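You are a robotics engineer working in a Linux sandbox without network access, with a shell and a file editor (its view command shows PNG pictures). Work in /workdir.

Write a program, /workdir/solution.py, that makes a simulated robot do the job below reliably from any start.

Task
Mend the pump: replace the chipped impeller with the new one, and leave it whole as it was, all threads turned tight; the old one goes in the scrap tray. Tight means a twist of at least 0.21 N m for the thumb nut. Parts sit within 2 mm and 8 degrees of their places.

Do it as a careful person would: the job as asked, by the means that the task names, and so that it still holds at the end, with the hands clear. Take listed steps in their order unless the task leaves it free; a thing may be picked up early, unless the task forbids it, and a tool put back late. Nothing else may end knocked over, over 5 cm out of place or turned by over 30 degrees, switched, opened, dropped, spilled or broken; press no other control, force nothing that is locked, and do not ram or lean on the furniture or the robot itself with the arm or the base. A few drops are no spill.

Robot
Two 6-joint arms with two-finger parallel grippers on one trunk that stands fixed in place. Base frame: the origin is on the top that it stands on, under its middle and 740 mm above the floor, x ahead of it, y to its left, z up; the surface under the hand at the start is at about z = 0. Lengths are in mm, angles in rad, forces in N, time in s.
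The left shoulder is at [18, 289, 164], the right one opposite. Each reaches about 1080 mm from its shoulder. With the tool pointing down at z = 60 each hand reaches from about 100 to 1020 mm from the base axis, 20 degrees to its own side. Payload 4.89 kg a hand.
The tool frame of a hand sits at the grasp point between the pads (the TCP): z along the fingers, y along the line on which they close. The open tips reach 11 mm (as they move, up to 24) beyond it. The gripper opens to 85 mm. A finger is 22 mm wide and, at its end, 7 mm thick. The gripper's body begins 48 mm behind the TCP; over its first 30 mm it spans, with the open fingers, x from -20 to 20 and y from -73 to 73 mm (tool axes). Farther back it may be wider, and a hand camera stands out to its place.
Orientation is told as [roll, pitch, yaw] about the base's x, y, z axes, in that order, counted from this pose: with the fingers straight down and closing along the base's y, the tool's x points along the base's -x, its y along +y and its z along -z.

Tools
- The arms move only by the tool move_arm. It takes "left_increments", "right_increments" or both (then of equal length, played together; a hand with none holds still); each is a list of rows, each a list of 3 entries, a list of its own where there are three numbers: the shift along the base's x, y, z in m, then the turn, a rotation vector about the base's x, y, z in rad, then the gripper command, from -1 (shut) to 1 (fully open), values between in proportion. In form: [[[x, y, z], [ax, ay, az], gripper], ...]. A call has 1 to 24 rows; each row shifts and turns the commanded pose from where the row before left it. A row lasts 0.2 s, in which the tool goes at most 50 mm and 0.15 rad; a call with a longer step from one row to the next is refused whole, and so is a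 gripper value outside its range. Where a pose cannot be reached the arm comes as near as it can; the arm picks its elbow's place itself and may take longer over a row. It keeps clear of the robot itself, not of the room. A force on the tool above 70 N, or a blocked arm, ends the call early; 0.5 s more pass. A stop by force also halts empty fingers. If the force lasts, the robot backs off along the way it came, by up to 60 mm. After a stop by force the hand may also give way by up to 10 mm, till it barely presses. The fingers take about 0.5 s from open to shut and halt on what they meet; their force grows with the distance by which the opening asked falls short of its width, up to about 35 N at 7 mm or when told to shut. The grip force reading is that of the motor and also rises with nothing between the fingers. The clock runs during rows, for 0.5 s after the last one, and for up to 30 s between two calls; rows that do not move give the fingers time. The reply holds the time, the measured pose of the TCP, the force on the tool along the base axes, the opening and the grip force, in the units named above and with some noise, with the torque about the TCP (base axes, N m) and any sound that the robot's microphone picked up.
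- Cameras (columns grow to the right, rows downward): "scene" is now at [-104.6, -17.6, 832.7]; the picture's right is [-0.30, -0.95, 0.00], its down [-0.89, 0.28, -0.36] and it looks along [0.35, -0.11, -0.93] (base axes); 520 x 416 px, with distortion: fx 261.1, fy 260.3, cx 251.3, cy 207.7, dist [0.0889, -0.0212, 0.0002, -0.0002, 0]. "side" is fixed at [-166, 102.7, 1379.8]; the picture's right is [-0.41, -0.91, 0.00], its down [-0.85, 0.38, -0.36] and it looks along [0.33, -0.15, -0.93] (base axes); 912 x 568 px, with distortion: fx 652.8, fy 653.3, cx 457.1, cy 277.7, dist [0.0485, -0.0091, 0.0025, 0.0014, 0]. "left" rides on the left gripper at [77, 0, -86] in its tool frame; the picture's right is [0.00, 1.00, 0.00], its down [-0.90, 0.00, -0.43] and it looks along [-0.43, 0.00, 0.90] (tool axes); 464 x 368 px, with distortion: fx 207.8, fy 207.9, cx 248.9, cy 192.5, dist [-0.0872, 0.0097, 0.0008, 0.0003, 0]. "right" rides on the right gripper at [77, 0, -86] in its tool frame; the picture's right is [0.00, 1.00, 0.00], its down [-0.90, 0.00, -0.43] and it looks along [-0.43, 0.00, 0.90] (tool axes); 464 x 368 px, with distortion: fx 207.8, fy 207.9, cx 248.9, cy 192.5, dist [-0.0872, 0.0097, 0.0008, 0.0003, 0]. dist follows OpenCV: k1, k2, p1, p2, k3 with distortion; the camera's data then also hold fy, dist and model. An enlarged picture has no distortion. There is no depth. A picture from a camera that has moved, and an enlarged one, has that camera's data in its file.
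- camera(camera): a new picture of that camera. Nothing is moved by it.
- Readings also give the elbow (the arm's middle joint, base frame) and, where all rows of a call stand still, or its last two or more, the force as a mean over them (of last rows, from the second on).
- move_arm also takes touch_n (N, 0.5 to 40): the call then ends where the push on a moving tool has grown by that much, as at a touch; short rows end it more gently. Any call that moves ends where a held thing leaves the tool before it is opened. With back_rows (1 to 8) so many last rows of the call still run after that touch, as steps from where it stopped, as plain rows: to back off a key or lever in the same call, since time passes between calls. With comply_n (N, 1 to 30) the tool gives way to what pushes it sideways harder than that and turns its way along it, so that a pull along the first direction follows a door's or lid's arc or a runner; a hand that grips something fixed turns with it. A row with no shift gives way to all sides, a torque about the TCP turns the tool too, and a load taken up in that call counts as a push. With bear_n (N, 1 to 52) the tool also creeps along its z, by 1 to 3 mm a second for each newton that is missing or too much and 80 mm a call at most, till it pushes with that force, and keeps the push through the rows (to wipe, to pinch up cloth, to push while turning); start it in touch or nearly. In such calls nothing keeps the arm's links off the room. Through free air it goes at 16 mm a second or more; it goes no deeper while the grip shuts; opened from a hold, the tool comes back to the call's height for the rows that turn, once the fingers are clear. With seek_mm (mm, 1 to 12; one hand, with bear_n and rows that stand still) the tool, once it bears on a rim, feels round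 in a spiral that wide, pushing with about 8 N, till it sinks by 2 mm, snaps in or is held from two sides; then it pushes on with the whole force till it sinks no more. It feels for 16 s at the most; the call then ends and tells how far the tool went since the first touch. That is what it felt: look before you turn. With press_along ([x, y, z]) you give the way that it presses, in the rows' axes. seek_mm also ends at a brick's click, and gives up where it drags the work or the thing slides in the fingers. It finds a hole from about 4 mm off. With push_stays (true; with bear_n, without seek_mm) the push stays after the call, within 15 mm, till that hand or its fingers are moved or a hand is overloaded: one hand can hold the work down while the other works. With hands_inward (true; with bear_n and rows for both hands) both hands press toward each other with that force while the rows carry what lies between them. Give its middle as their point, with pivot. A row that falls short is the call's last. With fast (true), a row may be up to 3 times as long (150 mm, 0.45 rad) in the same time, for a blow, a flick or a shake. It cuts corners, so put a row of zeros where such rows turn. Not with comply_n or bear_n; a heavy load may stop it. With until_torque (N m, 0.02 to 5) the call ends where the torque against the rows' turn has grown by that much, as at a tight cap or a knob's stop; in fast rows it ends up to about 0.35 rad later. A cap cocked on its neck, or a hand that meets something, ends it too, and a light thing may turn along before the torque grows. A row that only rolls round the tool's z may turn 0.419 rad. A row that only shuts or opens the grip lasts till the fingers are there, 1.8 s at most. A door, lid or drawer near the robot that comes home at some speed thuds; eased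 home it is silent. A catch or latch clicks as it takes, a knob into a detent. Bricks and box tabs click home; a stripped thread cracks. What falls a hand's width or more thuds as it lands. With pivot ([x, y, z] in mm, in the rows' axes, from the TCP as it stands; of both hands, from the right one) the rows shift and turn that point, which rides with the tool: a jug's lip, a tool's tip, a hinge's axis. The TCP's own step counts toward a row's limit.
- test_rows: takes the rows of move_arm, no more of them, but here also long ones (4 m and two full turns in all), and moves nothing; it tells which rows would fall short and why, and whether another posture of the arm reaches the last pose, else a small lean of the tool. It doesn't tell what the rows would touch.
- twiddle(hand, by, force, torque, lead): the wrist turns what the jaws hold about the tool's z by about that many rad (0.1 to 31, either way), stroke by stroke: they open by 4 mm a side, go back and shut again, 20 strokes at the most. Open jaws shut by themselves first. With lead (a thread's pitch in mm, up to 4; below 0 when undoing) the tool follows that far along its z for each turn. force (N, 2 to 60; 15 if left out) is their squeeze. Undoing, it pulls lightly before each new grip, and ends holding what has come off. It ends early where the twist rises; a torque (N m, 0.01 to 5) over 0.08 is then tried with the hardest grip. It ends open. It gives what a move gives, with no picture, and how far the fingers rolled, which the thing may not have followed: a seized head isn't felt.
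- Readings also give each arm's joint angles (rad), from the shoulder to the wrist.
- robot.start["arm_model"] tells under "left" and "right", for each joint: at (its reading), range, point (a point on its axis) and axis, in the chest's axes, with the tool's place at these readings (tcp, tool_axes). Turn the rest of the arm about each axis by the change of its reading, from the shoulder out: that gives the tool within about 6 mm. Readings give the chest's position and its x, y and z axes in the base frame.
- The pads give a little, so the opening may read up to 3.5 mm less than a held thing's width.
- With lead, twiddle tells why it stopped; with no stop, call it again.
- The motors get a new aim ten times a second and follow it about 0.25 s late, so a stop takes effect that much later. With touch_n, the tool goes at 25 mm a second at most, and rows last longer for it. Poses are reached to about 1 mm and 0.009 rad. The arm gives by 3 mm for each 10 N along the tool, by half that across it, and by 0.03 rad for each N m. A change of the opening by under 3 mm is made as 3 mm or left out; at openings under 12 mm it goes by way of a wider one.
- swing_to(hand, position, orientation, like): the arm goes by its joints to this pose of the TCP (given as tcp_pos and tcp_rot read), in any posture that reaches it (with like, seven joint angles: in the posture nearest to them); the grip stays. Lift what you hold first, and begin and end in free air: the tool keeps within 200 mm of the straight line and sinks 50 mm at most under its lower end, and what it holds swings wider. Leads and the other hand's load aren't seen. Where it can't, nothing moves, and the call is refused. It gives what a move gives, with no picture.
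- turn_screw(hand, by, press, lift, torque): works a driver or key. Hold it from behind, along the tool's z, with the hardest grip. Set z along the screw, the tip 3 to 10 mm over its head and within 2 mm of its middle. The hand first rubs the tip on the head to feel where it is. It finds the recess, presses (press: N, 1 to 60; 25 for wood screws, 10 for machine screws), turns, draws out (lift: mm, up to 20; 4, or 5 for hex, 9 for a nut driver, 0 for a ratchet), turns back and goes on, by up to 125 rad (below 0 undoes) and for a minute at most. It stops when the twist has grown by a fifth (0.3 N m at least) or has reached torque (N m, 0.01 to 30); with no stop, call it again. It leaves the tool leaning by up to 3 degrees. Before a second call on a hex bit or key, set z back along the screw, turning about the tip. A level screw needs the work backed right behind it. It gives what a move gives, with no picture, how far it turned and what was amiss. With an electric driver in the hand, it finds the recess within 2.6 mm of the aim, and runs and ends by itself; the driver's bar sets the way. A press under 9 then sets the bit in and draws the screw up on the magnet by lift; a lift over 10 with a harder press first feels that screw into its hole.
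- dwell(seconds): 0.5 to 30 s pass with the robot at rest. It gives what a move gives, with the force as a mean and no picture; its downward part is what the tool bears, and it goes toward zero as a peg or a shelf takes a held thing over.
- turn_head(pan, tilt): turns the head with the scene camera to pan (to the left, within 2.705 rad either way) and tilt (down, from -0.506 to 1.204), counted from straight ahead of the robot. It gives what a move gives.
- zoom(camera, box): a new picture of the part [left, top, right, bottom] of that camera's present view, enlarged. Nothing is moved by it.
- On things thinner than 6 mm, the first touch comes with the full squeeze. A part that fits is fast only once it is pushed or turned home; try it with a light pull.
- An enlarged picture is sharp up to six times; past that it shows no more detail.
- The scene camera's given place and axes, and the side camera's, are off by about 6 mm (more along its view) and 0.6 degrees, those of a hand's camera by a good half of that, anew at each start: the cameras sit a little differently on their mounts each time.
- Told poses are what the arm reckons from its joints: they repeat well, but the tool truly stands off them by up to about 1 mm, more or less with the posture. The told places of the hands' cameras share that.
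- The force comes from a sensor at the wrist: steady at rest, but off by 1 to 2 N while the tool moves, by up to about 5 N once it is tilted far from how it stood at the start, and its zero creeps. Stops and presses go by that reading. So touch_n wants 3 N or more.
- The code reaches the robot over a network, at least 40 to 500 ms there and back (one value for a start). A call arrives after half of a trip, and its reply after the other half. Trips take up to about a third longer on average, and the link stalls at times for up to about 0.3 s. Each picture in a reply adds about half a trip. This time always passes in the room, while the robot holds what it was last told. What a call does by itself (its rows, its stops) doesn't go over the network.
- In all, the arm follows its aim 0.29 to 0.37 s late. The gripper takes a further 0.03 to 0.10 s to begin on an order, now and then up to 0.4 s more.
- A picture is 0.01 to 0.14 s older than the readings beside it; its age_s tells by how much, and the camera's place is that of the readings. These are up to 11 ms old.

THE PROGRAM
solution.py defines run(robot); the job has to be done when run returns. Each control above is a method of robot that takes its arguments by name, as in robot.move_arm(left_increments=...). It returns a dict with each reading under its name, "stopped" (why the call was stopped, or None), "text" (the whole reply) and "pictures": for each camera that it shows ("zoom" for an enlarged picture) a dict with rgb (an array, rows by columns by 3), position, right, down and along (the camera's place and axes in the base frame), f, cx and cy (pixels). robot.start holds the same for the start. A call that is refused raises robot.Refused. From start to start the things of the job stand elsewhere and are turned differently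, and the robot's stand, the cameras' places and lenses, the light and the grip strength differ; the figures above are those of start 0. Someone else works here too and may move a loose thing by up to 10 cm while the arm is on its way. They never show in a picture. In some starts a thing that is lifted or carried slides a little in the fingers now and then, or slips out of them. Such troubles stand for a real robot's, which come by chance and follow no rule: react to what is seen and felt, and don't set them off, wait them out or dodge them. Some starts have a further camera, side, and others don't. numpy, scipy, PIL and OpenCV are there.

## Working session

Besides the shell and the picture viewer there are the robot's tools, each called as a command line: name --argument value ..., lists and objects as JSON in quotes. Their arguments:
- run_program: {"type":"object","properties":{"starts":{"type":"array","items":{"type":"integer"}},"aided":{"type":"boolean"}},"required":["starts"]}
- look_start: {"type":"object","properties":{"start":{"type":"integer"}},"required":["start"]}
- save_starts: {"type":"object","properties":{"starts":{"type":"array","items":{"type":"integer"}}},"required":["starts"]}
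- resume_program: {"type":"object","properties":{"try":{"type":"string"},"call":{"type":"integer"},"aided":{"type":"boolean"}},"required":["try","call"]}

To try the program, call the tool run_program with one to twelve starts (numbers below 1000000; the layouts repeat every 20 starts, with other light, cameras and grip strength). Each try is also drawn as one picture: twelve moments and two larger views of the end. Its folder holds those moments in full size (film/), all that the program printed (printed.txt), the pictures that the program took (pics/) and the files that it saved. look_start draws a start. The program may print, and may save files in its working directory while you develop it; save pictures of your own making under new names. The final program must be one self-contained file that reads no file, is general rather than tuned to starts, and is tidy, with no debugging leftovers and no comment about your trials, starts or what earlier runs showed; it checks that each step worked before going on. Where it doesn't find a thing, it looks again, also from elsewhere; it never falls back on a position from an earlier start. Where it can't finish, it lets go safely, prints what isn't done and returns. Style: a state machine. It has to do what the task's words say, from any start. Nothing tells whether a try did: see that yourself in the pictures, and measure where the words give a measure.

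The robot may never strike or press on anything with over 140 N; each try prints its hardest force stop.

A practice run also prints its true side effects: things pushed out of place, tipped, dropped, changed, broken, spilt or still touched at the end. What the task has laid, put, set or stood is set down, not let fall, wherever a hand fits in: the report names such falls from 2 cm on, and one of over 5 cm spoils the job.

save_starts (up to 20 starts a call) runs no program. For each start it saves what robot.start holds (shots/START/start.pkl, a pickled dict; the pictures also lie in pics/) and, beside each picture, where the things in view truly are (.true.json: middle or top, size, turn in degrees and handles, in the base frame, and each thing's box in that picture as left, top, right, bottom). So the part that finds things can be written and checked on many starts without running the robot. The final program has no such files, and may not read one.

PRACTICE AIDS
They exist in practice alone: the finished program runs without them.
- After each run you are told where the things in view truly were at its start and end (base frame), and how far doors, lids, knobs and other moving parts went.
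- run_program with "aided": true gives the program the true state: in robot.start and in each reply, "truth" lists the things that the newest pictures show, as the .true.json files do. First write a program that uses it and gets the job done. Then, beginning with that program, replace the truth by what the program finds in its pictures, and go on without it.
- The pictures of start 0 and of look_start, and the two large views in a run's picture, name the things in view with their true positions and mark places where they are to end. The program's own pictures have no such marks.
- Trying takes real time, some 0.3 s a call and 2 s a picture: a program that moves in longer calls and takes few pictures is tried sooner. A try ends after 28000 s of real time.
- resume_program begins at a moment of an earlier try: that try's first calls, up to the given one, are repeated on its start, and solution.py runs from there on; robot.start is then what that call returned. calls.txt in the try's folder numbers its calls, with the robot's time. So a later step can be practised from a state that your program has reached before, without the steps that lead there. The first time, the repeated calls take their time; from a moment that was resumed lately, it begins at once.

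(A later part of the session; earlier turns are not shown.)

```bash
cd /workdir && cat solution.py | sed -n 1,560p
```

```text
"""Mends the pump: swaps the chipped impeller for the new one and closes the pump again.

The right arm does the work, guided by its hand camera, while the left arm stands aside. The
thumb nuts, the cover and the strainer go onto the bench and the chipped impeller into the scrap
tray; then the new impeller, the strainer, the cover and the nuts go onto the pump.

Job is the state machine. After SURVEY and CALIBRATE, each step of the job runs

    LOCATE -> GRASP or UNSCREW -> LIFT -> SET_DOWN or SEAT -> LOCATE (-> PRESS or TIGHTEN) -> ADVANCE

LOCATE decides from a fresh look what the part needs next, so it also proves each step. A trouble
leads through RECOVER back into this loop, and LEAVE ends the run with the hand empty and clear.
Things are recognised by fitting the edges of simple solids to the edges in the pictures.
"""

import math
from dataclasses import dataclass, replace
from enum import Enum, auto
from functools import cache
from itertools import islice, pairwise, product

import cv2
import numpy as np
from scipy import ndimage
from scipy.optimize import least_squares
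from scipy.spatial.transform import Rotation

# ---------------------------------------------------------------------------
# Frames (4 x 4 matrices, mm) and solids
# ---------------------------------------------------------------------------


def frame(position=(0, 0, 0), turn=(0, 0, 0)):
    pose = np.eye(4)
    pose[:3, :3] = Rotation.from_rotvec(np.array(turn, float)).as_matrix()
    pose[:3, 3] = position
    return pose


def standing(xy, z=0.0, yaw=0.0):
    return frame((xy[0], xy[1], z), (0, 0, yaw))


def raised(pose, by):
    return frame((0, 0, by)) @ pose


def backed(pose, by):
    return pose @ frame((0, 0, -by))


def at_least(pose, z):
    return raised(pose, max(0, z - pose[2, 3]))


def apply(pose, points):
    return np.asarray(points, float) @ pose[:3, :3].T + pose[:3, 3]


def turn_of(pose):
    return Rotation.from_matrix(pose[:3, :3]).as_rotvec()


def yaw_of(pose):
    return math.atan2(-pose[0, 1], pose[1, 1])


def tilt_of(pose):
    return math.acos(np.clip(pose[2, 2], -1, 1))


def heading_of(pose):
    """The direction in which a frame's z leans."""
    return math.atan2(pose[1, 2], pose[0, 2])


def wrap(angle, period=2 * math.pi):
    return (angle + period / 2) % period - period / 2


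def apart(a, b):
    return math.hypot(a[0] - b[0], a[1] - b[1])


def is_near(a, b, distance, angle):
    return np.linalg.norm((a - b)[:3, 3]) < distance and np.linalg.norm(turn_of(inverse(a) @ b)) < angle


inverse = np.linalg.inv
DOWN = frame(turn=(0, math.pi, 0))


def tool_at(xy, z, yaw):
    """The pose of a tool that points straight down."""
    return standing(xy, z, yaw) @ DOWN


def leaning(pose, yaw, pitch, distance):
    """A tool that points at a frame's origin from a distance, down its z but for the pitch."""
    return backed(pose @ frame(turn=(0, 0, yaw)) @ frame(turn=(0, pitch, 0)) @ DOWN, distance)


def grid(*axes):
    return np.stack(np.meshgrid(*axes, indexing="ij"), axis=-1).reshape(-1, len(axes))


def slab(start, step, low, high):
    """The span of t over which start + t * step lies between low and high."""
    step = np.where(np.abs(step) < 1e-9, 1e-9, step)
    a, b = (low - start) / step, (high - start) / step
    return np.minimum(a, b), np.maximum(a, b)


def circle(radius, z, at=(0, 0), spacing=2.0):
    """Points on a level circle, and their tangents."""
    a = np.linspace(0, 2 * math.pi, max(24, int(2 * math.pi * radius / spacing)), endpoint=False)
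    points = np.c_[at[0] + radius * np.cos(a), at[1] + radius * np.sin(a), np.full(len(a), z)]
    return points, np.c_[-np.sin(a), np.cos(a), np.zeros(len(a))]


def segment(a, b, spacing=2.0):
    """Points on a straight edge, and their tangents."""
    a, b = np.array(a, float), np.array(b, float)
    length = np.linalg.norm(b - a)
    count = int(np.clip(length / spacing, 1, 40))
    share = (np.arange(count)[:, None] + 0.5) / count
    return a + share * (b - a), np.tile((b - a) / length, (count, 1))


class Round:
    """An upright cylinder, or a tube if a bore is given."""

    def __init__(self, radius, low, high, at=(0, 0), bore=0):
        self.radius, self.low, self.high, self.at, self.bore = radius, low, high, np.array(at, float), bore
        self.rims = [circle(radius, low, at), circle(radius, high, at)]
        self.corners = np.vstack([rim[0] for rim in self.rims])
        if bore:
            self.rims += [circle(bore, z, at, spacing=1.0) for z in (low, high)]

    def edges(self, eye):
        towards = eye[:2] - self.at
        distance = np.linalg.norm(towards)
        if distance < 1.2 * self.radius:
            return self.rims
        middle, half = math.atan2(towards[1], towards[0]), math.acos(self.radius / distance)
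        flanks = [self.at + self.radius * np.array([math.cos(a), math.sin(a)])
                  for a in (middle - half, middle + half)]
        return self.rims + [segment((*p, self.low), (*p, self.high)) for p in flanks]

    def buries(self, points):
        inside = np.linalg.norm(points[:, :2] - self.at, axis=1) < self.radius - 0.2
        return inside & (points[:, 2] > self.low - 0.1) & (points[:, 2] < self.high + 0.1)

    def distance(self, points):
        out = np.linalg.norm(points[:, :2] - self.at, axis=1)
        outside = np.maximum(out - self.radius, self.bore - out) if self.bore else out - self.radius
        return np.max([outside, self.low - points[:, 2], points[:, 2] - self.high], axis=0)

    def hides(self, points, eye):
        start, step = points[:, :2] - self.at, eye - points
        a = np.sum(step[:, :2] ** 2, axis=1) + 1e-9
        b = np.sum(start * step[:, :2], axis=1)
        root = b * b - a * (np.sum(start ** 2, axis=1) - (self.radius - 0.1) ** 2)
        half = np.sqrt(np.maximum(root, 0))
        enter, leave = slab(points[:, 2], step[:, 2], self.low + 0.1, self.high - 0.1)
        enter, leave = np.maximum(enter, (-b - half) / a), np.minimum(leave, (-b + half) / a)
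        return (root > 0) & (np.maximum(enter, 0) < np.minimum(leave, 1))


class Block:
    """A box along the axes."""

    def __init__(self, xs, ys, zs):
        self.low, self.high = np.sort(np.array([xs, ys, zs], float), axis=1).T
        self.corners = np.array([(x, y, z) for x in xs for y in ys for z in zs], float)
        self.rims = [segment(self.corners[i], self.corners[i | bit])
                     for i in range(8) for bit in (1, 2, 4) if not i & bit]

    def edges(self, eye):
        return self.rims

    def buries(self, points):
        margin = np.array([0.2, 0.2, -0.1])
        return np.all((points > self.low + margin) & (points < self.high - margin), axis=1)

    def distance(self, points):
        return np.maximum(self.low - points, points - self.high).max(axis=1)

    def hides(self, points, eye):
        enter, leave = slab(points, eye - points, self.low + 0.1, self.high - 0.1)
        return np.maximum(enter.max(axis=1), 0) < np.minimum(leave.min(axis=1), 1)


class Bulk(Block):
    """A rough box that takes up room, but whose edges are not looked for."""

    def edges(self, eye):
        return [(np.zeros((0, 3)), np.zeros((0, 3)))]


def wireframe(solids):
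    return np.vstack([points[::2] for solid in solids for points, _ in solid.rims])


def points_of(things):
    """Points on the edges of things, each given as (solids, pose)."""
    return np.vstack([apply(pose, wireframe(solids)) for solids, pose in things])


def resting(solids, pose, floor):
    """The pose moved up or down until the thing just touches a floor."""
    return raised(pose, floor - points_of([(solids, pose)])[:, 2].min())


def distances(points, things):
    return np.min([solid.distance(local) for solids, pose in things
                   for local in [apply(inverse(pose), points)] for solid in solids], axis=0)


def clearance(things, others):
    return min(distances(points_of(things), others).min(), distances(points_of(others), things).min())


def hidden_by(solids, pose, points, eye):
    back = inverse(pose)
    points, eye = apply(back, points), apply(back, eye)
    return np.any([solid.hides(points, eye) for solid in solids], axis=0)


def visible_edges(solids, pose, eye):
    """Points and tangents, in the thing's own frame, of the edges that face an eye."""
    eye, pieces = apply(inverse(pose), eye), []
    for solid in solids:
        edges = np.vstack([np.hstack(edge) for edge in solid.edges(eye)])
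        for other in solids:
            if other is not solid:
                edges = edges[~other.buries(edges[:, :3])]
        pieces.append(edges)
    edges = np.vstack(pieces)
    edges = edges[~hidden_by(solids, np.eye(4), edges[:, :3], eye)]
    return edges[:, :3], edges[:, 3:]


# ---------------------------------------------------------------------------
# The things of the job. Each has its frame in the middle of its foot; the
# pump's studs lie along its y.
# ---------------------------------------------------------------------------

STUDS = (-54, 54)
IMPELLER_SEAT, STRAINER_SEAT, COVER_SEAT, NUT_SEAT, STUD_TOP = 64, 80, 84, 90, 103
PLATE_TOP, TRAY_FLOOR, TRAY_RIM = 8.5, 4, 28


def nut_solids(y=0, z=0):
    return [Round(6.8, z, z + 16.6, (0, y)), Round(13.85, z + 16.6, z + 25.9, (0, y))]


def cover_solids(z=0):
    ears = [solid for y in STUDS for solid in (Block((-9, 9), (0.6 * y, 0.9 * y), (z, z + 6)),
                                               Round(11, z, z + 6, (0, y), bore=3.5))]
    return ears + [Round(36, z, z + 6), Round(25.9, z + 6, z + 21.5), Round(13.1, z + 21.5, z + 43),
                   Round(14, z + 43, z + 48, bore=10)]


def fingertip(opening):
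    """How far the fingers, which swing on an arc, reach beyond the TCP."""
    return math.sqrt(57 ** 2 - (opening / 2 - 6) ** 2) - 32.7


@cache
def finger_solids(opening):
    """The gripper in its tool frame."""
    gap, tip = opening / 2, fingertip(opening)
    return [Block((-20, 20), (-73, 73), (-78, -45))] + [
        solid for side in (-1, 1) for solid in (
            Block((-11, 11), (side * gap, side * (gap + 7.5)), (tip - 38, tip)),
            Block((-8, 8), (side * (gap + 7.5), side * (gap + 14)), (tip - 38, tip - 4)),
            Block((-18, 18), (side * gap, side * (0.6 * gap + 38)), (-45, tip - 40)))]


IMPELLER_SOLIDS = [Round(22, 0, 3), Round(8, 3, 29.8),
                   Block((-22, 22), (-1.25, 1.25), (3, 14)), Block((-1.25, 1.25), (-22, 22), (3, 14))]
STRAINER_SOLIDS = [Round(31.1, 0, 3), Round(19, 3, 22, bore=14.9)]
PUMP_BODY = [Block((-54.8, 54.8), (-79.8, 79.8), (0, PLATE_TOP)), Round(36, 56, COVER_SEAT, bore=31),
             Bulk((-30, 30), (-42, 42), (PLATE_TOP, 56)), Bulk((-52, -30), (-23, 23), (PLATE_TOP, 46)),
             Bulk((30, 78), (-23, -3), (58, 78))] + [
    solid for y in STUDS for solid in (Block((-10.7, 10.7), (0.6 * y, 1.185 * y), (76, COVER_SEAT)),
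                                       Round(3, COVER_SEAT, STUD_TOP, (0, y)))]
WHOLE_PUMP = PUMP_BODY + cover_solids(COVER_SEAT) + [s for y in STUDS for s in nut_solids(y, NUT_SEAT)]
TRAY_WALLS = [wall for side in (-1, 1) for wall in (Block((60 * side, 66 * side), (-56, 56), (0, TRAY_RIM)),
                                                    Block((-66, 66), (50 * side, 56 * side), (0, TRAY_RIM)))]
LEAFLET_TENT = [Block((-96 + 0.51 * z, 97), (-210, 210), (z, z + 27)) for z in range(0, 265, 27)]
ROOM_WALLS = [Block((470, 600), (-900, 900), (0, 1500)), Block((-600, 600), (-900, -720), (0, 1500))]  # from the pump
HAND_CAMERA = [Block((20, 102), (-23, 23), (-110, -62)), Round(48, -200, -78)]
MAST = [Round(50, 0, 75), Block((-120, 71), (-27, 27), (75, 106)), Block((-120, 12), (-16, 16), (106, 900))]
ARM_FOOT = [Round(80, 0, 230)]
IDLE_ARM = [Round(80, 0, 100), Round(95, 100, 300)]


def patch(xs, ys, z, count=5):
    return np.array([(x, y, z) for x in np.linspace(*xs, count) for y in np.linspace(*ys, count)])


def border(x, y, z):
    points = patch((-x, x), (-y, y), z, 9)
    return points[(np.abs(points[:, 0]) == x) ^ (np.abs(points[:, 1]) == y)]


def leaflet_border(inset):
    """Points round the lower part of the leaflet's leaning face."""
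    face = [(inset, y) for y in np.linspace(-200, 200, 15)]
    face += [(up, side * (210 - inset)) for up in range(15, 130, 15) for side in (-1, 1)]
    return np.array([(-96 + 0.454 * up, y, 0.891 * up) for up, y in face])


# What a thing looks like from afar: (colour, weight, points); a negative weight wants another colour.
PUMP_LOOKS = [("red", 0.45, np.vstack([patch((-7, 7), (y - 7, y + 7), 116, 3) for y in STUDS])),
              ("red", -0.15, np.vstack([border(17, 17, 116)[::2] + (0, y, 0) for y in STUDS])),
              ("wood", -0.25, border(48, 72, 8)), ("wood", 0.15, border(64, 88, 8))]
TRAY_LOOKS = [("yellow", 0.3, border(60, 50, TRAY_RIM)), ("yellow", 0.3, patch((-52, 52), (-42, 42), TRAY_RIM)),
              ("yellow", -0.4, border(71, 61, TRAY_RIM))]
LEAFLET_LOOKS = [("pale", 0.2, leaflet_border(6)), ("wood", -0.2, leaflet_border(20)),
                 ("wood", -0.2, leaflet_border(70)), ("wood", 0.2, leaflet_border(-7)),
                 ("wood", 0.2, leaflet_border(-22))]


@dataclass(eq=False)
class Kind:
    solids: list
    colour: str
    radius: float
    height: float
    period: float  # the turn after which it looks the same; 0 if it is round
    grips: list  # (height above its foot, width) where pads can hold it, the usual one first
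    steady: float  # the tilt from which it falls back onto its foot
    entry: float  # the height above its seat at which it can first meet the pump
    rest: float = 0  # the height above its seat at which it is let go

    def middle(self, pose):
        return apply(pose, (0, 0, self.height / 2))

    def off_square(self, yaw):
        """How far a turn is from one after which it looks the same."""
        return abs(wrap(yaw, self.period)) if self.period else 0


NUT = Kind(nut_solids(), "red", 14, 27.5, 0, [(22, 27.6), (18, 27.6)], steady=0.28, entry=13, rest=6)
COVER = Kind(cover_solids(), "pale", 65, 48, math.pi, [(38, 27.6), (3, 72)], steady=0.95, entry=19)
STRAINER = Kind(STRAINER_SOLIDS, "green", 30, 22, 0, [(15, 36), (1.5, 60)], steady=1.0, entry=4)
NEW_IMPELLER = Kind(IMPELLER_SOLIDS, "pale", 22, 31, math.pi / 2, [(26, 16), (3, 42)], steady=0.85, entry=13)
OLD_IMPELLER = replace(NEW_IMPELLER, colour="wood")


class Place(Enum):
    PUMP = "on its seat in the pump"
    BENCH = "upright on the bench"
    TRAY = "in the scrap tray"
    ASTRAY = "anywhere else"
    LIFTED = "in the fingers, or lost from them"


@dataclass(eq=False)
class Part:
    name: str
    kind: Kind
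    seat: np.ndarray  # in the pump's frame
    place: Place = Place.PUMP
    pose: np.ndarray = None
    put: bool = False  # whether the hand has set it properly where it is
    tight: bool = False  # whether the hand has turned it to its torque


# ---------------------------------------------------------------------------
# Pictures
# ---------------------------------------------------------------------------

EDGE_CONTRAST = 0.03


def told_pose(picture):
    pose = frame(picture["position"])
    axes = np.column_stack([picture["right"], picture["down"], picture["along"]])
    pose[:3, :3] = Rotation.from_matrix(axes).as_matrix()
    return pose


class View:
    """A picture without distortion, with its camera's pose and what blocks the view."""

    def __init__(self, picture, correction=np.eye(4), blockers=()):
        self.focal = np.array([picture["f"], picture.get("fy", picture["f"])])
        self.centre = np.array([picture["cx"], picture["cy"]])
        self.rgb = np.asarray(picture["rgb"], np.uint8)
        if "dist" in picture:
            lens = np.diag([*self.focal, 1.0])
            lens[:2, 2] = self.centre
            self.rgb = cv2.undistort(self.rgb, lens, np.array(picture["dist"], float))
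        self.size = np.array(self.rgb.shape[1::-1])
        self.told = told_pose(picture)
        self.pose = self.told @ correction
        self.blockers = list(blockers)
        self.tone = cv2.GaussianBlur(self.rgb.astype(np.float32), (0, 0), 0.9)

    @property
    def eye(self):
        return self.pose[:3, 3]

    def pixels(self, points):
        local = apply(inverse(self.pose), points)
        return self.centre + self.focal * local[..., :2] / np.maximum(local[..., 2:], 1)

    def scale(self, points):
        """Pixels per mm at these points."""
        return self.focal[0] / np.maximum(apply(inverse(self.pose), points)[..., 2], 1)

    def shows(self, pixels, margin=2):
        return np.all((pixels > margin) & (pixels < self.size - 1 - margin), axis=-1)

    def outline(self, solids, pose):
        """The mask that a thing would cover."""
        mask = np.zeros(self.rgb.shape[:2], np.uint8)
        for solid in solids:
            points = apply(pose, np.vstack([solid.corners, wireframe([solid])]))
            points = points[(points - self.eye) @ self.pose[:3, 2] > 8]
            if len(points):
                cv2.fillConvexPoly(mask, cv2.convexHull(np.int32(self.pixels(points) * 8)), 1, shift=3)
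        return mask > 0

    def unseen(self):
        """The pixels that the blockers cover."""
        return np.any([self.outline(*blocker) for blocker in self.blockers], axis=0)

    def changed_since(self, earlier):
        """The pixels that differ from an earlier picture from the same place."""
        now, then = np.log(self.tone + 20), np.log(earlier.tone + 20)
        now -= np.median(now - then, axis=(0, 1))
        low, high = ndimage.minimum_filter(then, (3, 3, 1)), ndimage.maximum_filter(then, (3, 3, 1))
        return np.maximum(low - now, now - high).max(axis=2) > 0.1

    def edge_field(self):
        """Each pixel's edge as a complex number: its contrast, at twice its angle."""
        rise = np.gradient(self.tone, axis=1) + 1j * np.gradient(self.tone, axis=0)
        doubled = np.sum(rise ** 2, axis=2)
        return doubled / (np.sqrt(np.abs(doubled)) + 1e-6) / (self.tone.max(axis=2) + 25)

    def expected_edges(self, solids, pose):
        """A thing's edge points that should show, with their pixels and the direction across them."""
        points, tangents = visible_edges(solids, pose, self.eye)
        placed = apply(pose, points)
        pixels = self.pixels(placed)
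        along = self.pixels(apply(pose, points + tangents)) - pixels
        length = np.linalg.norm(along, axis=1)
        keep = self.shows(pixels) & (length > 0.25 * self.scale(placed))
        for blocker in self.blockers:
            keep &= ~hidden_by(*blocker, placed, self.eye)
        return points[keep], pixels[keep], along[keep, ::-1] * (1, -1) / length[keep, None]

    def tones(self, pixels):
        where = np.moveaxis(pixels[..., ::-1], -1, 0)
        return np.stack([ndimage.map_coordinates(self.tone[..., c], where, order=1, mode="nearest")
                         for c in range(3)], axis=-1)

    def match(self, solids, pose, reach):
        """Pairs a thing's edges with the picture's edges within reach (mm) of them."""
        points, pixels, across = self.expected_edges(solids, pose)
        scale = self.scale(apply(pose, points))
        span = np.maximum(reach * scale, 2.0)[:, None]
        farthest = math.ceil(span.max(initial=2)) + 1
        steps = np.arange(-farthest, farthest + 0.1, 0.5)
        spots = pixels[:, None] + steps[None, :, None] * across[:, None]
        aside = across[:, None, ::-1] * (1, -1)
        profile = (self.tones(spots - aside) + self.tones(spots + aside)) / 2
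        level = profile.max(axis=2).mean(axis=1, keepdims=True) + 25
        slope = np.linalg.norm(profile[:, 2:] - profile[:, :-2], axis=2) / level
        before, middle, after, steps = slope[:, :-2], slope[:, 1:-1], slope[:, 2:], steps[2:-2]
        peak = (middle >= before) & (middle > after) & (middle > EDGE_CONTRAST)
        merit = peak * middle ** 0.7 * np.exp(-(steps / span) ** 2)
        best = np.arange(len(points)), merit.argmax(axis=1)
        bend = np.minimum(before[best] - 2 * middle[best] + after[best], -1e-9)
        offset = steps[best[1]] + 0.25 * (before[best] - after[best]) / bend
        found = merit[best] > 0
        targets = pixels + offset[:, None] * across
        trust = np.minimum(middle[best] / (5 * EDGE_CONTRAST), 1)
        return Match(points[found], targets[found], across[found], scale[found], trust[found], len(points))


@dataclass
class Match:
    points: np.ndarray
    targets: np.ndarray
    across: np.ndarray
    scale: np.ndarray
    trust: np.ndarray
    tried: int

    def misses(self, view, pose):
        """How far (mm) each edge point lies from its edge in the picture."""
        gap = view.pixels(apply(pose, self.points)) - self.targets
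        return np.sum(gap * self.across, axis=1) / self.scale


@dataclass
class Proof:
    """How many of the edge points that should show were found where they belong."""
    confirmed: int
    tried: int

    @property
    def share(self):
        return self.confirmed / self.tried


def fit_edges(sights, spread, reaches=(3, 2, 1.2, 0.7, 0.7)):
    """Finds the values for which the things' edges lie on the pictures' edges.

    sights(values) yields (view, solids, pose); the values begin at zero and are expected within
    about spread. Returns them, and how well the pictures bear them out.
    """
    spread = np.array(spread, float)
    values = np.zeros(len(spread))

    def misses(values):
        return np.concatenate([m.misses(view, pose) for m, (view, _, pose) in zip(matches, sights(values))])

    for reach in reaches:
        matches = [view.match(solids, pose, reach) for view, solids, pose in sights(values)]
        trust = np.concatenate([m.trust for m in matches])
        for _ in range(2):
            weight = trust / np.sqrt(1 + (3 * misses(values) / reach) ** 2)
            values = least_squares(lambda v: np.r_[weight * misses(v), 0.5 * v / spread], values,
                                   x_scale=spread, method="lm").x
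    near = np.maximum(0.5, 1.0 / np.concatenate([m.scale for m in matches]))
    return values, Proof(np.sum(np.abs(misses(values)) < near), max(sum(m.tried for m in matches), 20))


# ---------------------------------------------------------------------------
# Finding things in pictures
# ---------------------------------------------------------------------------

BENCH_X, BENCH_Y = (20, 720), (-460, 520)


def colour_masks(view, wood):
    """Which pixels have which colour, judged against the bench so that casts drop out."""
    shade = np.log((view.tone + 10) / (wood + 10))
    red, light, blue = shade[..., 0] - shade[..., 1], shade[..., 1], shade[..., 2] - shade[..., 1]
    masks = {"red": (red > 0.45) & (blue > 0), "yellow": (blue < -0.45) & (red < 0.2),
             "green": (red < -0.55) & (blue < 0.3), "blue": (red < -0.45) & (blue > 0.55)}
    vivid = np.any(list(masks.values()), axis=0)
    masks["pale"] = ~vivid & (blue - red > 0.33) & (light > -0.5)
    masks["wood"] = ~vivid & (blue - red <= 0.33)
    masks["edged"] = ndimage.binary_dilation(np.abs(view.edge_field()) > 2 * EDGE_CONTRAST, iterations=2)
    return masks


def sweep(view, masks, looks, places):
    """How well (up to 1) a thing's looks agree with the picture at each of many (x, y, yaw)."""
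    x, y, yaw = (column[:, None] for column in places.T)
    unseen, score = view.unseen(), 0
    for colour, weight, points in looks:
```

```bash
cd /workdir && cat src/40_hand.py src/50_eye.py && sed -n 1,330p src/60_job.py
```

```text
# ---------------------------------------------------------------------------
# An arm
# ---------------------------------------------------------------------------

FULL_OPENING = 85.0
MOST_ROWS = 24
WRIST = (0, 0, -242)  # the wrist's middle in the tool frame
UPPER_ARM, FOREARM, WRIST_LINK, WRIST_ASIDE = 425, 392, 100, 133
ROLL_LIMIT = 2.85


class Trouble(Exception):
    """A step did not go as it should."""


class Hand:
    """One arm. Rows add to the commanded pose, which is followed here as the aim."""

    def __init__(self, robot, side):
        self.robot, self.side = robot, side
        self.base = np.add(robot.start["chest position"], robot.start["arm_model"][side]["point"][0])
        self.read(robot.start)
        self.aim, self.opening = self.pose, FULL_OPENING

    def read(self, reply):
        turn = Rotation.from_euler("xyz", reply[f"{self.side}_tcp_rot"]).as_rotvec()
        self.pose = frame(reply[f"{self.side}_tcp_pos"], turn) @ DOWN
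        self.width = reply[f"{self.side}_gripper_width"]
        self.stopped = reply["stopped"] or ""

    @property
    def holding(self):
        return self.opening == 0 and self.width > 4

    def heading_at(self, pose):
        x, y = apply(pose, WRIST)[:2] - self.base[:2]
        aside = math.asin(min(1, WRIST_ASIDE / math.hypot(x, y)))
        return math.atan2(y, x) + (aside if self.side == "left" else -aside)

    def roll_at(self, pose):
        """The angle of the last joint at a pose."""
        heading = self.heading_at(pose)
        zero = np.cross(pose[:3, 2], (math.sin(heading), -math.cos(heading), 0))
        return math.atan2(-zero @ pose[:3, 1], zero @ pose[:3, 0])

    def joints_at(self, pose):
        """Where the elbow, the forearm's end and the wrist's two bends would be."""
        ahead, aside, upward = frame(turn=(0, 0, self.heading_at(pose)))[:3, :3].T
        wrist, link = apply(pose, WRIST), np.cross(pose[:3, 2], aside)
        bend = wrist - WRIST_LINK * link / np.linalg.norm(link)
        out, up = (bend - self.base) @ ahead, (bend - self.base) @ upward
        span = math.hypot(out, up)
        fold = np.clip((UPPER_ARM ** 2 + span ** 2 - FOREARM ** 2) / (2 * UPPER_ARM * span), -1, 1)
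        lean = math.atan2(out, up) - math.acos(fold)
        elbow = self.base + UPPER_ARM * (math.sin(lean) * ahead + math.cos(lean) * upward)
        return np.array([elbow, self.base + out * ahead + up * upward, bend, wrist])

    def rolled(self, pose, roll):
        return pose @ frame(turn=(0, 0, roll - self.roll_at(pose)))

    def path(self, start, end, count):
        """Poses along a straight line, turning the way round that the last joint allows."""
        lean = Rotation.align_vectors([end[:3, 2]], [start[:3, 2]])[0].as_rotvec()
        first, last, poses = self.roll_at(start), self.roll_at(end), []
        for share in np.linspace(0, 1, count + 1):
            pose = frame(turn=share * lean) @ start
            pose[:3, 3] = start[:3, 3] + share * (end - start)[:3, 3]
            poses.append(self.rolled(pose, first + share * (last - first)))
        return poses

    def rows(self, start, end, pace, swing):
        shift = (end - start)[:3, 3]
        count = 1 + int(max(np.linalg.norm(shift) / pace, abs(self.roll_at(end) - self.roll_at(start)) / 2))
        while True:
            poses = self.path(start, end, count)
            turns = [turn_of(b @ inverse(a)) for a, b in pairwise(poses)]
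            if np.linalg.norm(turns, axis=1).max() <= swing:
                return [self.row(shift / count, turn) for turn in turns]
            count += 1

    def row(self, shift=(0, 0, 0), turn=(0, 0, 0)):
        return [[float(v) / 1000 for v in shift], [float(v) for v in turn],
                float(2 * self.opening / FULL_OPENING - 1)]

    def play(self, rows, **options):
        for first in range(0, len(rows), MOST_ROWS):
            part = {f"{self.side}_increments": rows[first:first + MOST_ROWS]}
            self.read(self.robot.move_arm(**part, **options))
            if self.stopped:
                break

    def move(self, pose, pace=45, swing=0.14, rest=0, **options):
        """Goes to a pose at so many mm and rad a row; tells whether nothing stopped it."""
        start = self.aim
        self.play(self.rows(start, pose, pace, swing) + [self.row()] * rest, **options)
        self.aim = pose
        if self.stopped and "touch_n" in options:
            way = pose[:3, 3] - start[:3, 3]
            self.aim = frame(way * ((self.pose - pose)[:3, 3] @ way) / max(way @ way, 1e-9)) @ pose
        elif self.stopped:
            self.aim = self.pose
        return not self.stopped

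    def fly(self, pose):
        """Moves through free air, where the readings also keep the aim true."""
        for _ in range(2):
            if not self.move(pose, swing=0.35, rest=1, fast=True):
                raise Trouble(self.stopped)
            if is_near(self.aim, self.pose, 3, 0.025):
                return self.trim(0.25)
            self.aim = self.pose
        raise Trouble("the arm falls short of where it is sent")

    def trim(self, share):
        """Draws the aim towards the measured pose, which is only right while nothing pushes."""
        error = inverse(self.aim) @ self.pose
        self.aim = self.aim @ frame(share * error[:3, 3], share * turn_of(error))

    def feel(self, pose, pace=2.5, force=3):
        """Creeps towards a pose; tells whether it met something."""
        return not self.move(pose, pace, touch_n=force)

    def press(self, force, rows, **options):
        self.play([self.row()] * rows, bear_n=force, press_along=[0, 0, -1], **options)
        self.aim = self.pose

    def twist(self, torque, lead):
        """Turns what is between the fingers down its thread; tells whether the torque was reached."""
        self.read(self.robot.twiddle(hand=self.side, by=1.5, force=30, torque=torque, lead=lead))
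        self.aim = self.pose
        return "torque asked" in self.stopped

    def grip(self, opening):
        self.opening = min(opening, FULL_OPENING)
        self.play([self.row()])

    def reaches(self, *poses):
        rows = [row for start, end in zip((self.aim, *poses), poses) for row in self.rows(start, end, 1000, 2)]
        reply = self.robot.test_rows(**{f"{self.side}_increments": rows})
        return "fall short" not in reply["text"]


class Eye:
    """A hand's camera, with the correction for how it really sits on its mount."""

    def __init__(self, hand):
        self.hand, self.correction = hand, np.eye(4)
        self.lens = hand.robot.start["pictures"][hand.side]
        self.mount = inverse(hand.pose) @ told_pose(self.lens)

    def view(self, picture, things):
        return View(picture, self.correction, [(finger_solids(self.hand.width), self.hand.pose), *things])

    def wide(self, things=()):
        return self.view(self.hand.robot.camera(camera=self.hand.side)["pictures"][self.hand.side], things)

    def zoom(self, point, radius, things=()):
        x, y, z = apply(inverse(self.hand.pose @ self.mount @ self.correction), point)
        size = np.array(self.lens["rgb"].shape[1::-1])
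        half = size * np.clip(self.lens["f"] * radius / z / size[1], 1 / 12, 1 / 2)
        middle = np.array([self.lens["cx"], self.lens["cy"]]) + self.lens["f"] * np.array([x, y]) / z
        middle = np.clip(middle, half, size - half)
        box = [int(v) for v in (*(middle - half), *(middle + half))]
        return self.view(self.hand.robot.zoom(camera=self.hand.side, box=box)["pictures"]["zoom"], things)


# ---------------------------------------------------------------------------
# The job
# ---------------------------------------------------------------------------

CRUISE = 195  # a height of the TCP that clears the pump with any part in the fingers
LEVELS = (CRUISE, 280, 370)
BENCH_MIDDLE = (290, 0)
PAD = 15  # how far beyond the TCP the pads hold a part
PAD_SPOTS = [(0, PAD), (4, 18), (-4, 18), (7, 20), (-7, 20), (8.5, 21), (-8.5, 21)]  # out to the pads' corners
PLAY = 10  # how much wider than a part the fingers open, at the least
ROOMY = 8  # the clearance that the hand should have
LINK_RADIUS = 60
STRETCH = UPPER_ARM + FOREARM - 8
ELBOW_ROOM = 105  # how far the elbow may stand out towards the wall beside it
MOST_LEAN = 1.25  # of the tool
MOST_SLIDE = 18  # of a part that stays in the fingers
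LEAD = 1.0  # of the nuts' thread
STROKE_RISE = LEAD * ROLL_LIMIT / math.pi
NUT_GRIP, NUT_WIDTH = NUT.grips[0][0] + PAD, NUT.grips[0][1]
TORQUES = (0.5, 0.3)  # N m for a nut, well over the 0.21 asked; the second is for pads that slip at the first
MOST_ATTEMPTS = 16  # at one step
VIEWPOINTS = [tool_at((260, 30), 400, 0), tool_at((320, 200), 370, 0), tool_at((340, -110), 400, 0),
              tool_at((200, -60), 400, math.pi / 2), tool_at((330, 60), 400, math.pi)]
EIGHTHS = [k * math.pi / 4 for k in (0, 1, -1, 2, -2, 3, -3, 4)]
PITCHES = sorted(np.arange(-24, 25) / 8, key=abs)

# How far a part may be from its guess (shifts, turns) when it stands, is on its seat, or is held.
STANDING_SPREAD = (5, 5, 0.05, 0.001, 0.001, 0.2)
SEATED_SPREAD = (0.1, 0.3, 5, 0.01, 0.01, 0.2)
HELD_SPREAD = (5, 5, 3, 0.002, 0.1, 0.1)


class State(Enum):
    SURVEY = auto()
    CALIBRATE = auto()
    LOCATE = auto()
    GRASP = auto()
    UNSCREW = auto()
    LIFT = auto()
    SET_DOWN = auto()
    SEAT = auto()
    PRESS = auto()
    TIGHTEN = auto()
    ADVANCE = auto()
    RECOVER = auto()
    LEAVE = auto()
    END = auto()


@dataclass
class Way:
    """A pose for the hand, the pose from which it comes in, and how wide its fingers are then."""
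    pose: np.ndarray
    approach: np.ndarray
    width: float = FULL_OPENING
    play: float = PLAY

    @property
    def opening(self):
        return min(self.width + self.play, FULL_OPENING)

    @property
    def stops(self):
        """Poses that must be in reach, the last one with a margin."""
        return at_least(self.approach, CRUISE), self.approach, raised(self.pose, -8)


def lean_of(tool):
    return math.pi - tilt_of(tool)


def above_bench(tool, opening):
    corners = np.vstack([solid.corners for solid in finger_solids(opening) + HAND_CAMERA])
    return lean_of(tool) <= MOST_LEAN and apply(tool, corners)[:, 2].min() > 1.5


class Job:
    """The state machine: each state is the method of its name, and returns the next state."""

    def __init__(self, robot):
        self.robot = robot
        self.hand, self.idle_hand = Hand(robot, "right"), Hand(robot, "left")
        self.eye = Eye(self.hand)
        self.body = [(MAST, frame()), (ARM_FOOT, standing(self.hand.base)), (IDLE_ARM, standing(self.idle_hand.base))]
        self.pump = self.tray = self.leaflet = self.wood = None
        self.first_views, self.failed_grasps = {}, []
        self.held = None  # the pose of the part in the tool frame
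        self.held_true = False  # whether it is held well enough to be fitted
        nuts = [Part(f"{side} thumb nut", NUT, frame((0, y, NUT_SEAT))) for side, y in zip(("right", "left"), STUDS)]
        cover = Part("cover", COVER, frame((0, 0, COVER_SEAT)))
        strainer = Part("strainer", STRAINER, frame((0, 0, STRAINER_SEAT)))
        old = Part("chipped impeller", OLD_IMPELLER, frame((0, 0, IMPELLER_SEAT)))
        new = Part("new impeller", NEW_IMPELLER, old.seat, Place.BENCH)
        self.parts = [*nuts, cover, strainer, old, new]
        self.steps = ([(part, Place.BENCH) for part in (new, *nuts, cover, strainer)] + [(old, Place.TRAY)]
                      + [(part, Place.PUMP) for part in (new, strainer, cover, *nuts)])
        self.attempts = 0

    def run(self):
        state = State.SURVEY
        while state is not State.END:
            try:
                state = getattr(self, state.name.lower())()
            except (Trouble, self.robot.Refused) as trouble:
                print(f"{state.name}: {trouble}")
                self.attempts += 1
                state = State.END if state is State.LEAVE else State.RECOVER
            if self.attempts > MOST_ATTEMPTS and state in (State.RECOVER, State.LOCATE):
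                state = State.LEAVE
        for part, goal in self.steps:
            print(f"Not done: the {part.name} is still to be put {goal.value}.")

    @property
    def part(self):
        return self.steps[0][0] if self.steps else None

    @property
    def goal(self):
        return self.steps[0][1]

    # --- Moving about -------------------------------------------------------

    def other_parts(self):
        return [(part.kind.solids, part.pose) for part in self.parts if part is not self.part and part.pose is not None]

    def things(self):
        """All that is known to stand about, but for the present part, as (solids, pose)."""
        things = [(PUMP_BODY, self.pump), (ROOM_WALLS, self.pump),
                  (TRAY_WALLS, self.tray), (LEAFLET_TENT, self.leaflet)]
        return [thing for thing in things if thing[1] is not None] + self.other_parts()

    def arm_room(self, pose):
        """How far the arm at a pose is from things, from the bench and from its full stretch."""
        joints, shoulder = self.hand.joints_at(pose), self.hand.base
        links = np.vstack([np.linspace(a, b, 6) for a, b in pairwise(joints)])
        return min(distances(links, self.things()).min() - LINK_RADIUS, links[:, 2].min() - LINK_RADIUS - 10,
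                   STRETCH - np.linalg.norm(joints[1] - shoulder), ELBOW_ROOM + joints[0, 1] - shoulder[1])

    def room_at(self, pose, opening):
        """The clearance of hand and arm at a pose."""
        room = self.arm_room(pose)
        if room > 0:
            room = min(room, clearance([(finger_solids(opening) + HAND_CAMERA, pose)], self.things() + self.body))
        return room

    def room_along(self, way):
        """The least clearance on a way, counted up to what is roomy."""
        room = ROOMY * all(abs(self.hand.roll_at(pose)) < ROLL_LIMIT + 0.15 for pose in way.stops)
        for pose in (way.pose, (way.pose + way.approach) / 2, *np.linspace(*way.stops[:2], 4)):
            room = min(room, self.room_at(pose, way.opening)) if room > 1 else room
        return room

    def choose(self, ways):
        """The first of these ways that is roomy and in reach, else the least cramped, else None."""
        cramped = []
        for way in ways:
            room = self.room_along(way)
            if room == ROOMY and self.hand.reaches(*way.stops):
                return way
            if 1 < room < ROOMY:
                cramped.append((round(room), way))
        cramped.sort(key=lambda option: -option[0])
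        return next((way for _, way in cramped if self.hand.reaches(*way.stops)), None)

    def route_to(self, pose):
        """The lowest clear route to above a pose: straight across, or else by the middle of the bench."""
        hand, opening = self.hand, max(self.hand.opening, self.hand.width)
        for detour, level in product((False, True), LEVELS if self.pump is not None else ()):
            start, end = at_least(hand.aim, level), at_least(pose, level)
            stops = [frame((*BENCH_MIDDLE, level), turn_of(side)) for side in (start, end) if detour]
            route = [start, *stops, end]
            steps = (step for leg in pairwise(route) for step in hand.path(*leg, 12)[1:-1])
            if all(self.room_at(step, opening) > 0 for step in steps) and hand.reaches(*route):
                return route
        return [at_least(hand.aim, LEVELS[-1]), at_least(pose, LEVELS[-1])]

    def travel(self, pose):
        """Up, across and down to a pose."""
        for waypoint in (*self.route_to(pose), pose):
            if not is_near(self.hand.aim, waypoint, 1.2, 0.012):
                self.hand.fly(waypoint)

    def rise(self):
        """Up to the cruising height, on a slant where the robot itself is in the way."""
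        hand = self.hand
        if hand.aim[2, 3] < CRUISE - 1:
            tops = [standing(aside) @ at_least(hand.aim, CRUISE) for aside in product((0, 20, -20), repeat=2)]
            hand.fly(next(filter(hand.reaches, tops), tops[0]))

    def visit(self, poses):
        """Goes to the first of these poses that is open to the hand; tells whether there is one."""
        way = self.choose(Way(pose, pose) for pose in poses)
        if way:
            self.travel(way.pose)
        return bool(way)

    def hover_over(self, spot, away_from=()):
        """Brings the camera to a clear view of a spot, unlike the earlier views; tells whether it could."""
        poses = [leaning(standing(spot), yaw, pitch, CRUISE / math.cos(pitch))
                 for pitch in (0, -0.25, 0.25, -0.5, 0.5) for yaw in np.roll(EIGHTHS, -(self.attempts // 2))]
        marks = spot + patch((-10, 10), (-10, 10), 0, 3)

        def flaws(pose):
            eye = (pose @ self.eye.mount)[:3, 3]
            hidden = hidden_by(WHOLE_PUMP, self.pump, marks, eye).sum() if spot[2] < IMPELLER_SEAT else 0
            return hidden + 10 * sum(apart(eye, view.eye) < 120 for view in away_from)

        return self.visit(sorted(poses, key=flaws))

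    # --- Looking ------------------------------------------------------------

    def overview(self, number):
        """A wide view of the bench with its colours; tray and leaflet are found anew in it."""
        self.travel(VIEWPOINTS[number])
        view = self.eye.wide(self.body)
        self.first_views.setdefault(number, view)
        if self.wood is None:
            self.wood = np.median(view.tone[:view.size[1] // 2].reshape(-1, 3), axis=0)
        masks = colour_masks(view, self.wood)
        leaflet, tray = find_large(view, masks, LEAFLET_LOOKS, 0.7), find_large(view, masks, TRAY_LOOKS, 1.6)
        self.leaflet = self.leaflet if leaflet is None else leaflet
        self.tray = self.tray if tray is None else tray
        view.blockers += [] if self.leaflet is None else [(LEAFLET_TENT, self.leaflet)]
        return view, masks

    def find_tray(self):
        """Finds the tray anew, since someone may have moved it."""
        before = self.tray
        self.hover_over(before[:3, 3])
        view = self.eye.wide([(self.part.kind.solids, self.hand.pose @ self.held)] if self.hand.holding else [])
        tray = find_large(view, colour_masks(view, self.wood), TRAY_LOOKS, 1.6)
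        self.tray = before if tray is None else tray
        for number in range(len(VIEWPOINTS)):
            if self.tray is before:
                self.overview(number)
        if self.tray is before:
            raise Trouble("cannot find the scrap tray")

    def floor_at(self, spot):
        for pose, extent, floor in ((self.tray, (60, 50), TRAY_FLOOR), (self.pump, (55, 80), PLATE_TOP)):
            if np.all(np.abs(apply(inverse(pose), spot)[:2]) < extent):
                return floor
        return 0

    def place_of(self, pose):
        spot, seat = pose[:3, 3], (self.pump @ self.part.seat)[:3, 3]
        if tilt_of(pose) > 0.1:
            return Place.ASTRAY
        if apart(spot, seat) < 2.5 and abs(spot[2] - seat[2]) < self.part.kind.entry + 3:
            return Place.PUMP
        if spot[2] > self.floor_at(spot) + 3:
            return Place.ASTRAY
        return {0: Place.BENCH, TRAY_FLOOR: Place.TRAY, PLATE_TOP: Place.ASTRAY}[self.floor_at(spot)]

    def likely_spots(self):
        """Where the middle of the part may be: where it was left, then wherever wide views show its like."""
        part, kind, evidence = self.part, self.part.kind, []
        if part.place is Place.LIFTED:
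            lost, seat = kind.middle(part.pose), kind.middle(raised(self.pump @ part.seat, kind.entry / 2))
            below = kind.middle(standing(lost, self.floor_at(lost)))
            if apart(lost, seat) < 30:
                yield seat
            elif self.is_open(below):
                yield below
        elif part.pose is not None:
            yield kind.middle(part.pose)
        near = np.arange(-90, 91, 4)
        spots = apply(self.pump, np.vstack([grid(np.arange(-280, 400, 4), np.arange(-640, 641, 4), [kind.height / 2]),
                                            grid(near, near, np.arange(30, 135, 12))]))
        for number, count in enumerate((0, 0, 2, 0, 6)):
            view, masks = self.overview(number)
            view.blockers += self.other_parts()
            changed, on_pump = view.changed_since(self.first_views[number]), view.outline(PUMP_BODY, self.pump)
            weight = np.where(changed, 1, 0.4) * np.where(ndimage.binary_dilation(on_pump, iterations=2), 0.4, 1)
            evidence.append((view, (masks[kind.colour] & masks["edged"]) * weight))
            yield from islice(find_small(evidence, spots[self.is_open(spots)], 0.7 * min(kind.radius, 36)), count)

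    def is_open(self, spots):
        """Whether the middle of a loose part can be there."""
        return distances(np.atleast_2d(spots), self.things()) > 2

    def has_colour(self, view, pose):
        covered = view.outline(self.part.kind.solids, pose)
        return np.sum(colour_masks(view, self.wood)[self.part.kind.colour] & covered) > 0.25 * np.sum(covered)

    def sight(self, spot, least_share):
        """The part's pose if one picture from here shows it upright about this spot, else None."""
        part, kind = self.part, self.part.kind
        seat, turned = self.pump @ part.seat, 0 if part.pose is None else yaw_of(part.pose)
        if apart(spot, seat[:3, 3]) < 10 and spot[2] > seat[2, 3]:
            view = self.eye.zoom(apply(seat, (0, 0, 15)), kind.radius + 15)
            guesses = [raised(seat, rise) for rise in range(0, 16, 3)]
            pose, proof = recognise(view, kind.solids, guesses, SEATED_SPREAD, 0)
        else:
            view = self.eye.zoom(spot, kind.radius + 25, self.things())
            yaws = turned + np.arange(-kind.period / 2, kind.period / 2 + 1e-6, 2.5 / kind.radius)
            guesses = [standing(spot, self.floor_at(spot), yaw) for yaw in yaws]
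            guesses += [raised(guess, kind.height) @ DOWN for guess in guesses if not kind.period]
            pose, proof = recognise(view, kind.solids, guesses, STANDING_SPREAD, 14)
            if tilt_of(pose) > 1 or not self.is_open(kind.middle(pose)):
                return None
        if proof.share < least_share or not self.has_colour(view, pose):
            return None
        return pose if kind.period else pose @ frame(turn=(0, 0, turned - yaw_of(pose)))

    def examine(self, spot):
        """The part's pose if pictures from here and from another side show it lying about this spot, else None."""
        kind = self.part.kind
        views = [self.eye.zoom(spot, kind.radius + 30, self.things())]
        self.hover_over(spot, away_from=views)
        views.append(self.eye.zoom(spot, kind.radius + 30, self.things()))
        masks = [colour_masks(view, self.wood)[kind.colour] for view in views]
        floors = [0, TRAY_FLOOR, PLATE_TOP] if spot[2] < 35 else []
        pose, proof = recognise_fallen(views, masks, kind, spot, floors)
        likely = self.is_open(kind.middle(pose)) and any(self.has_colour(view, pose) for view in views)
        return pose if likely and proof.share > 0.55 else None

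    def check_hold(self):
        """Measures how the part now sits in the fingers; tells whether that could be seen."""
        kind, believed = self.part.kind, DOWN @ self.held
        view = self.eye.zoom(apply(self.hand.pose @ self.held, (0, 0, 15)), kind.radius + 12)
        view.pose, view.blockers = DOWN @ inverse(self.hand.pose) @ view.pose, [(finger_solids(self.hand.width), DOWN)]

        def fit(slides, pitches):
            spins = np.linspace(-0.4, 0.4, 9) if kind.period else [0]
            guesses = [frame((0, 0, -PAD), (0, pitch, 0)) @ raised(believed, PAD - slide) @ frame(turn=(0, 0, spin))
                       for slide, pitch, spin in product(slides, pitches, spins)]
            return recognise(view, kind.solids, guesses, HELD_SPREAD, 8)

        pose, proof = fit([0], [0])
```

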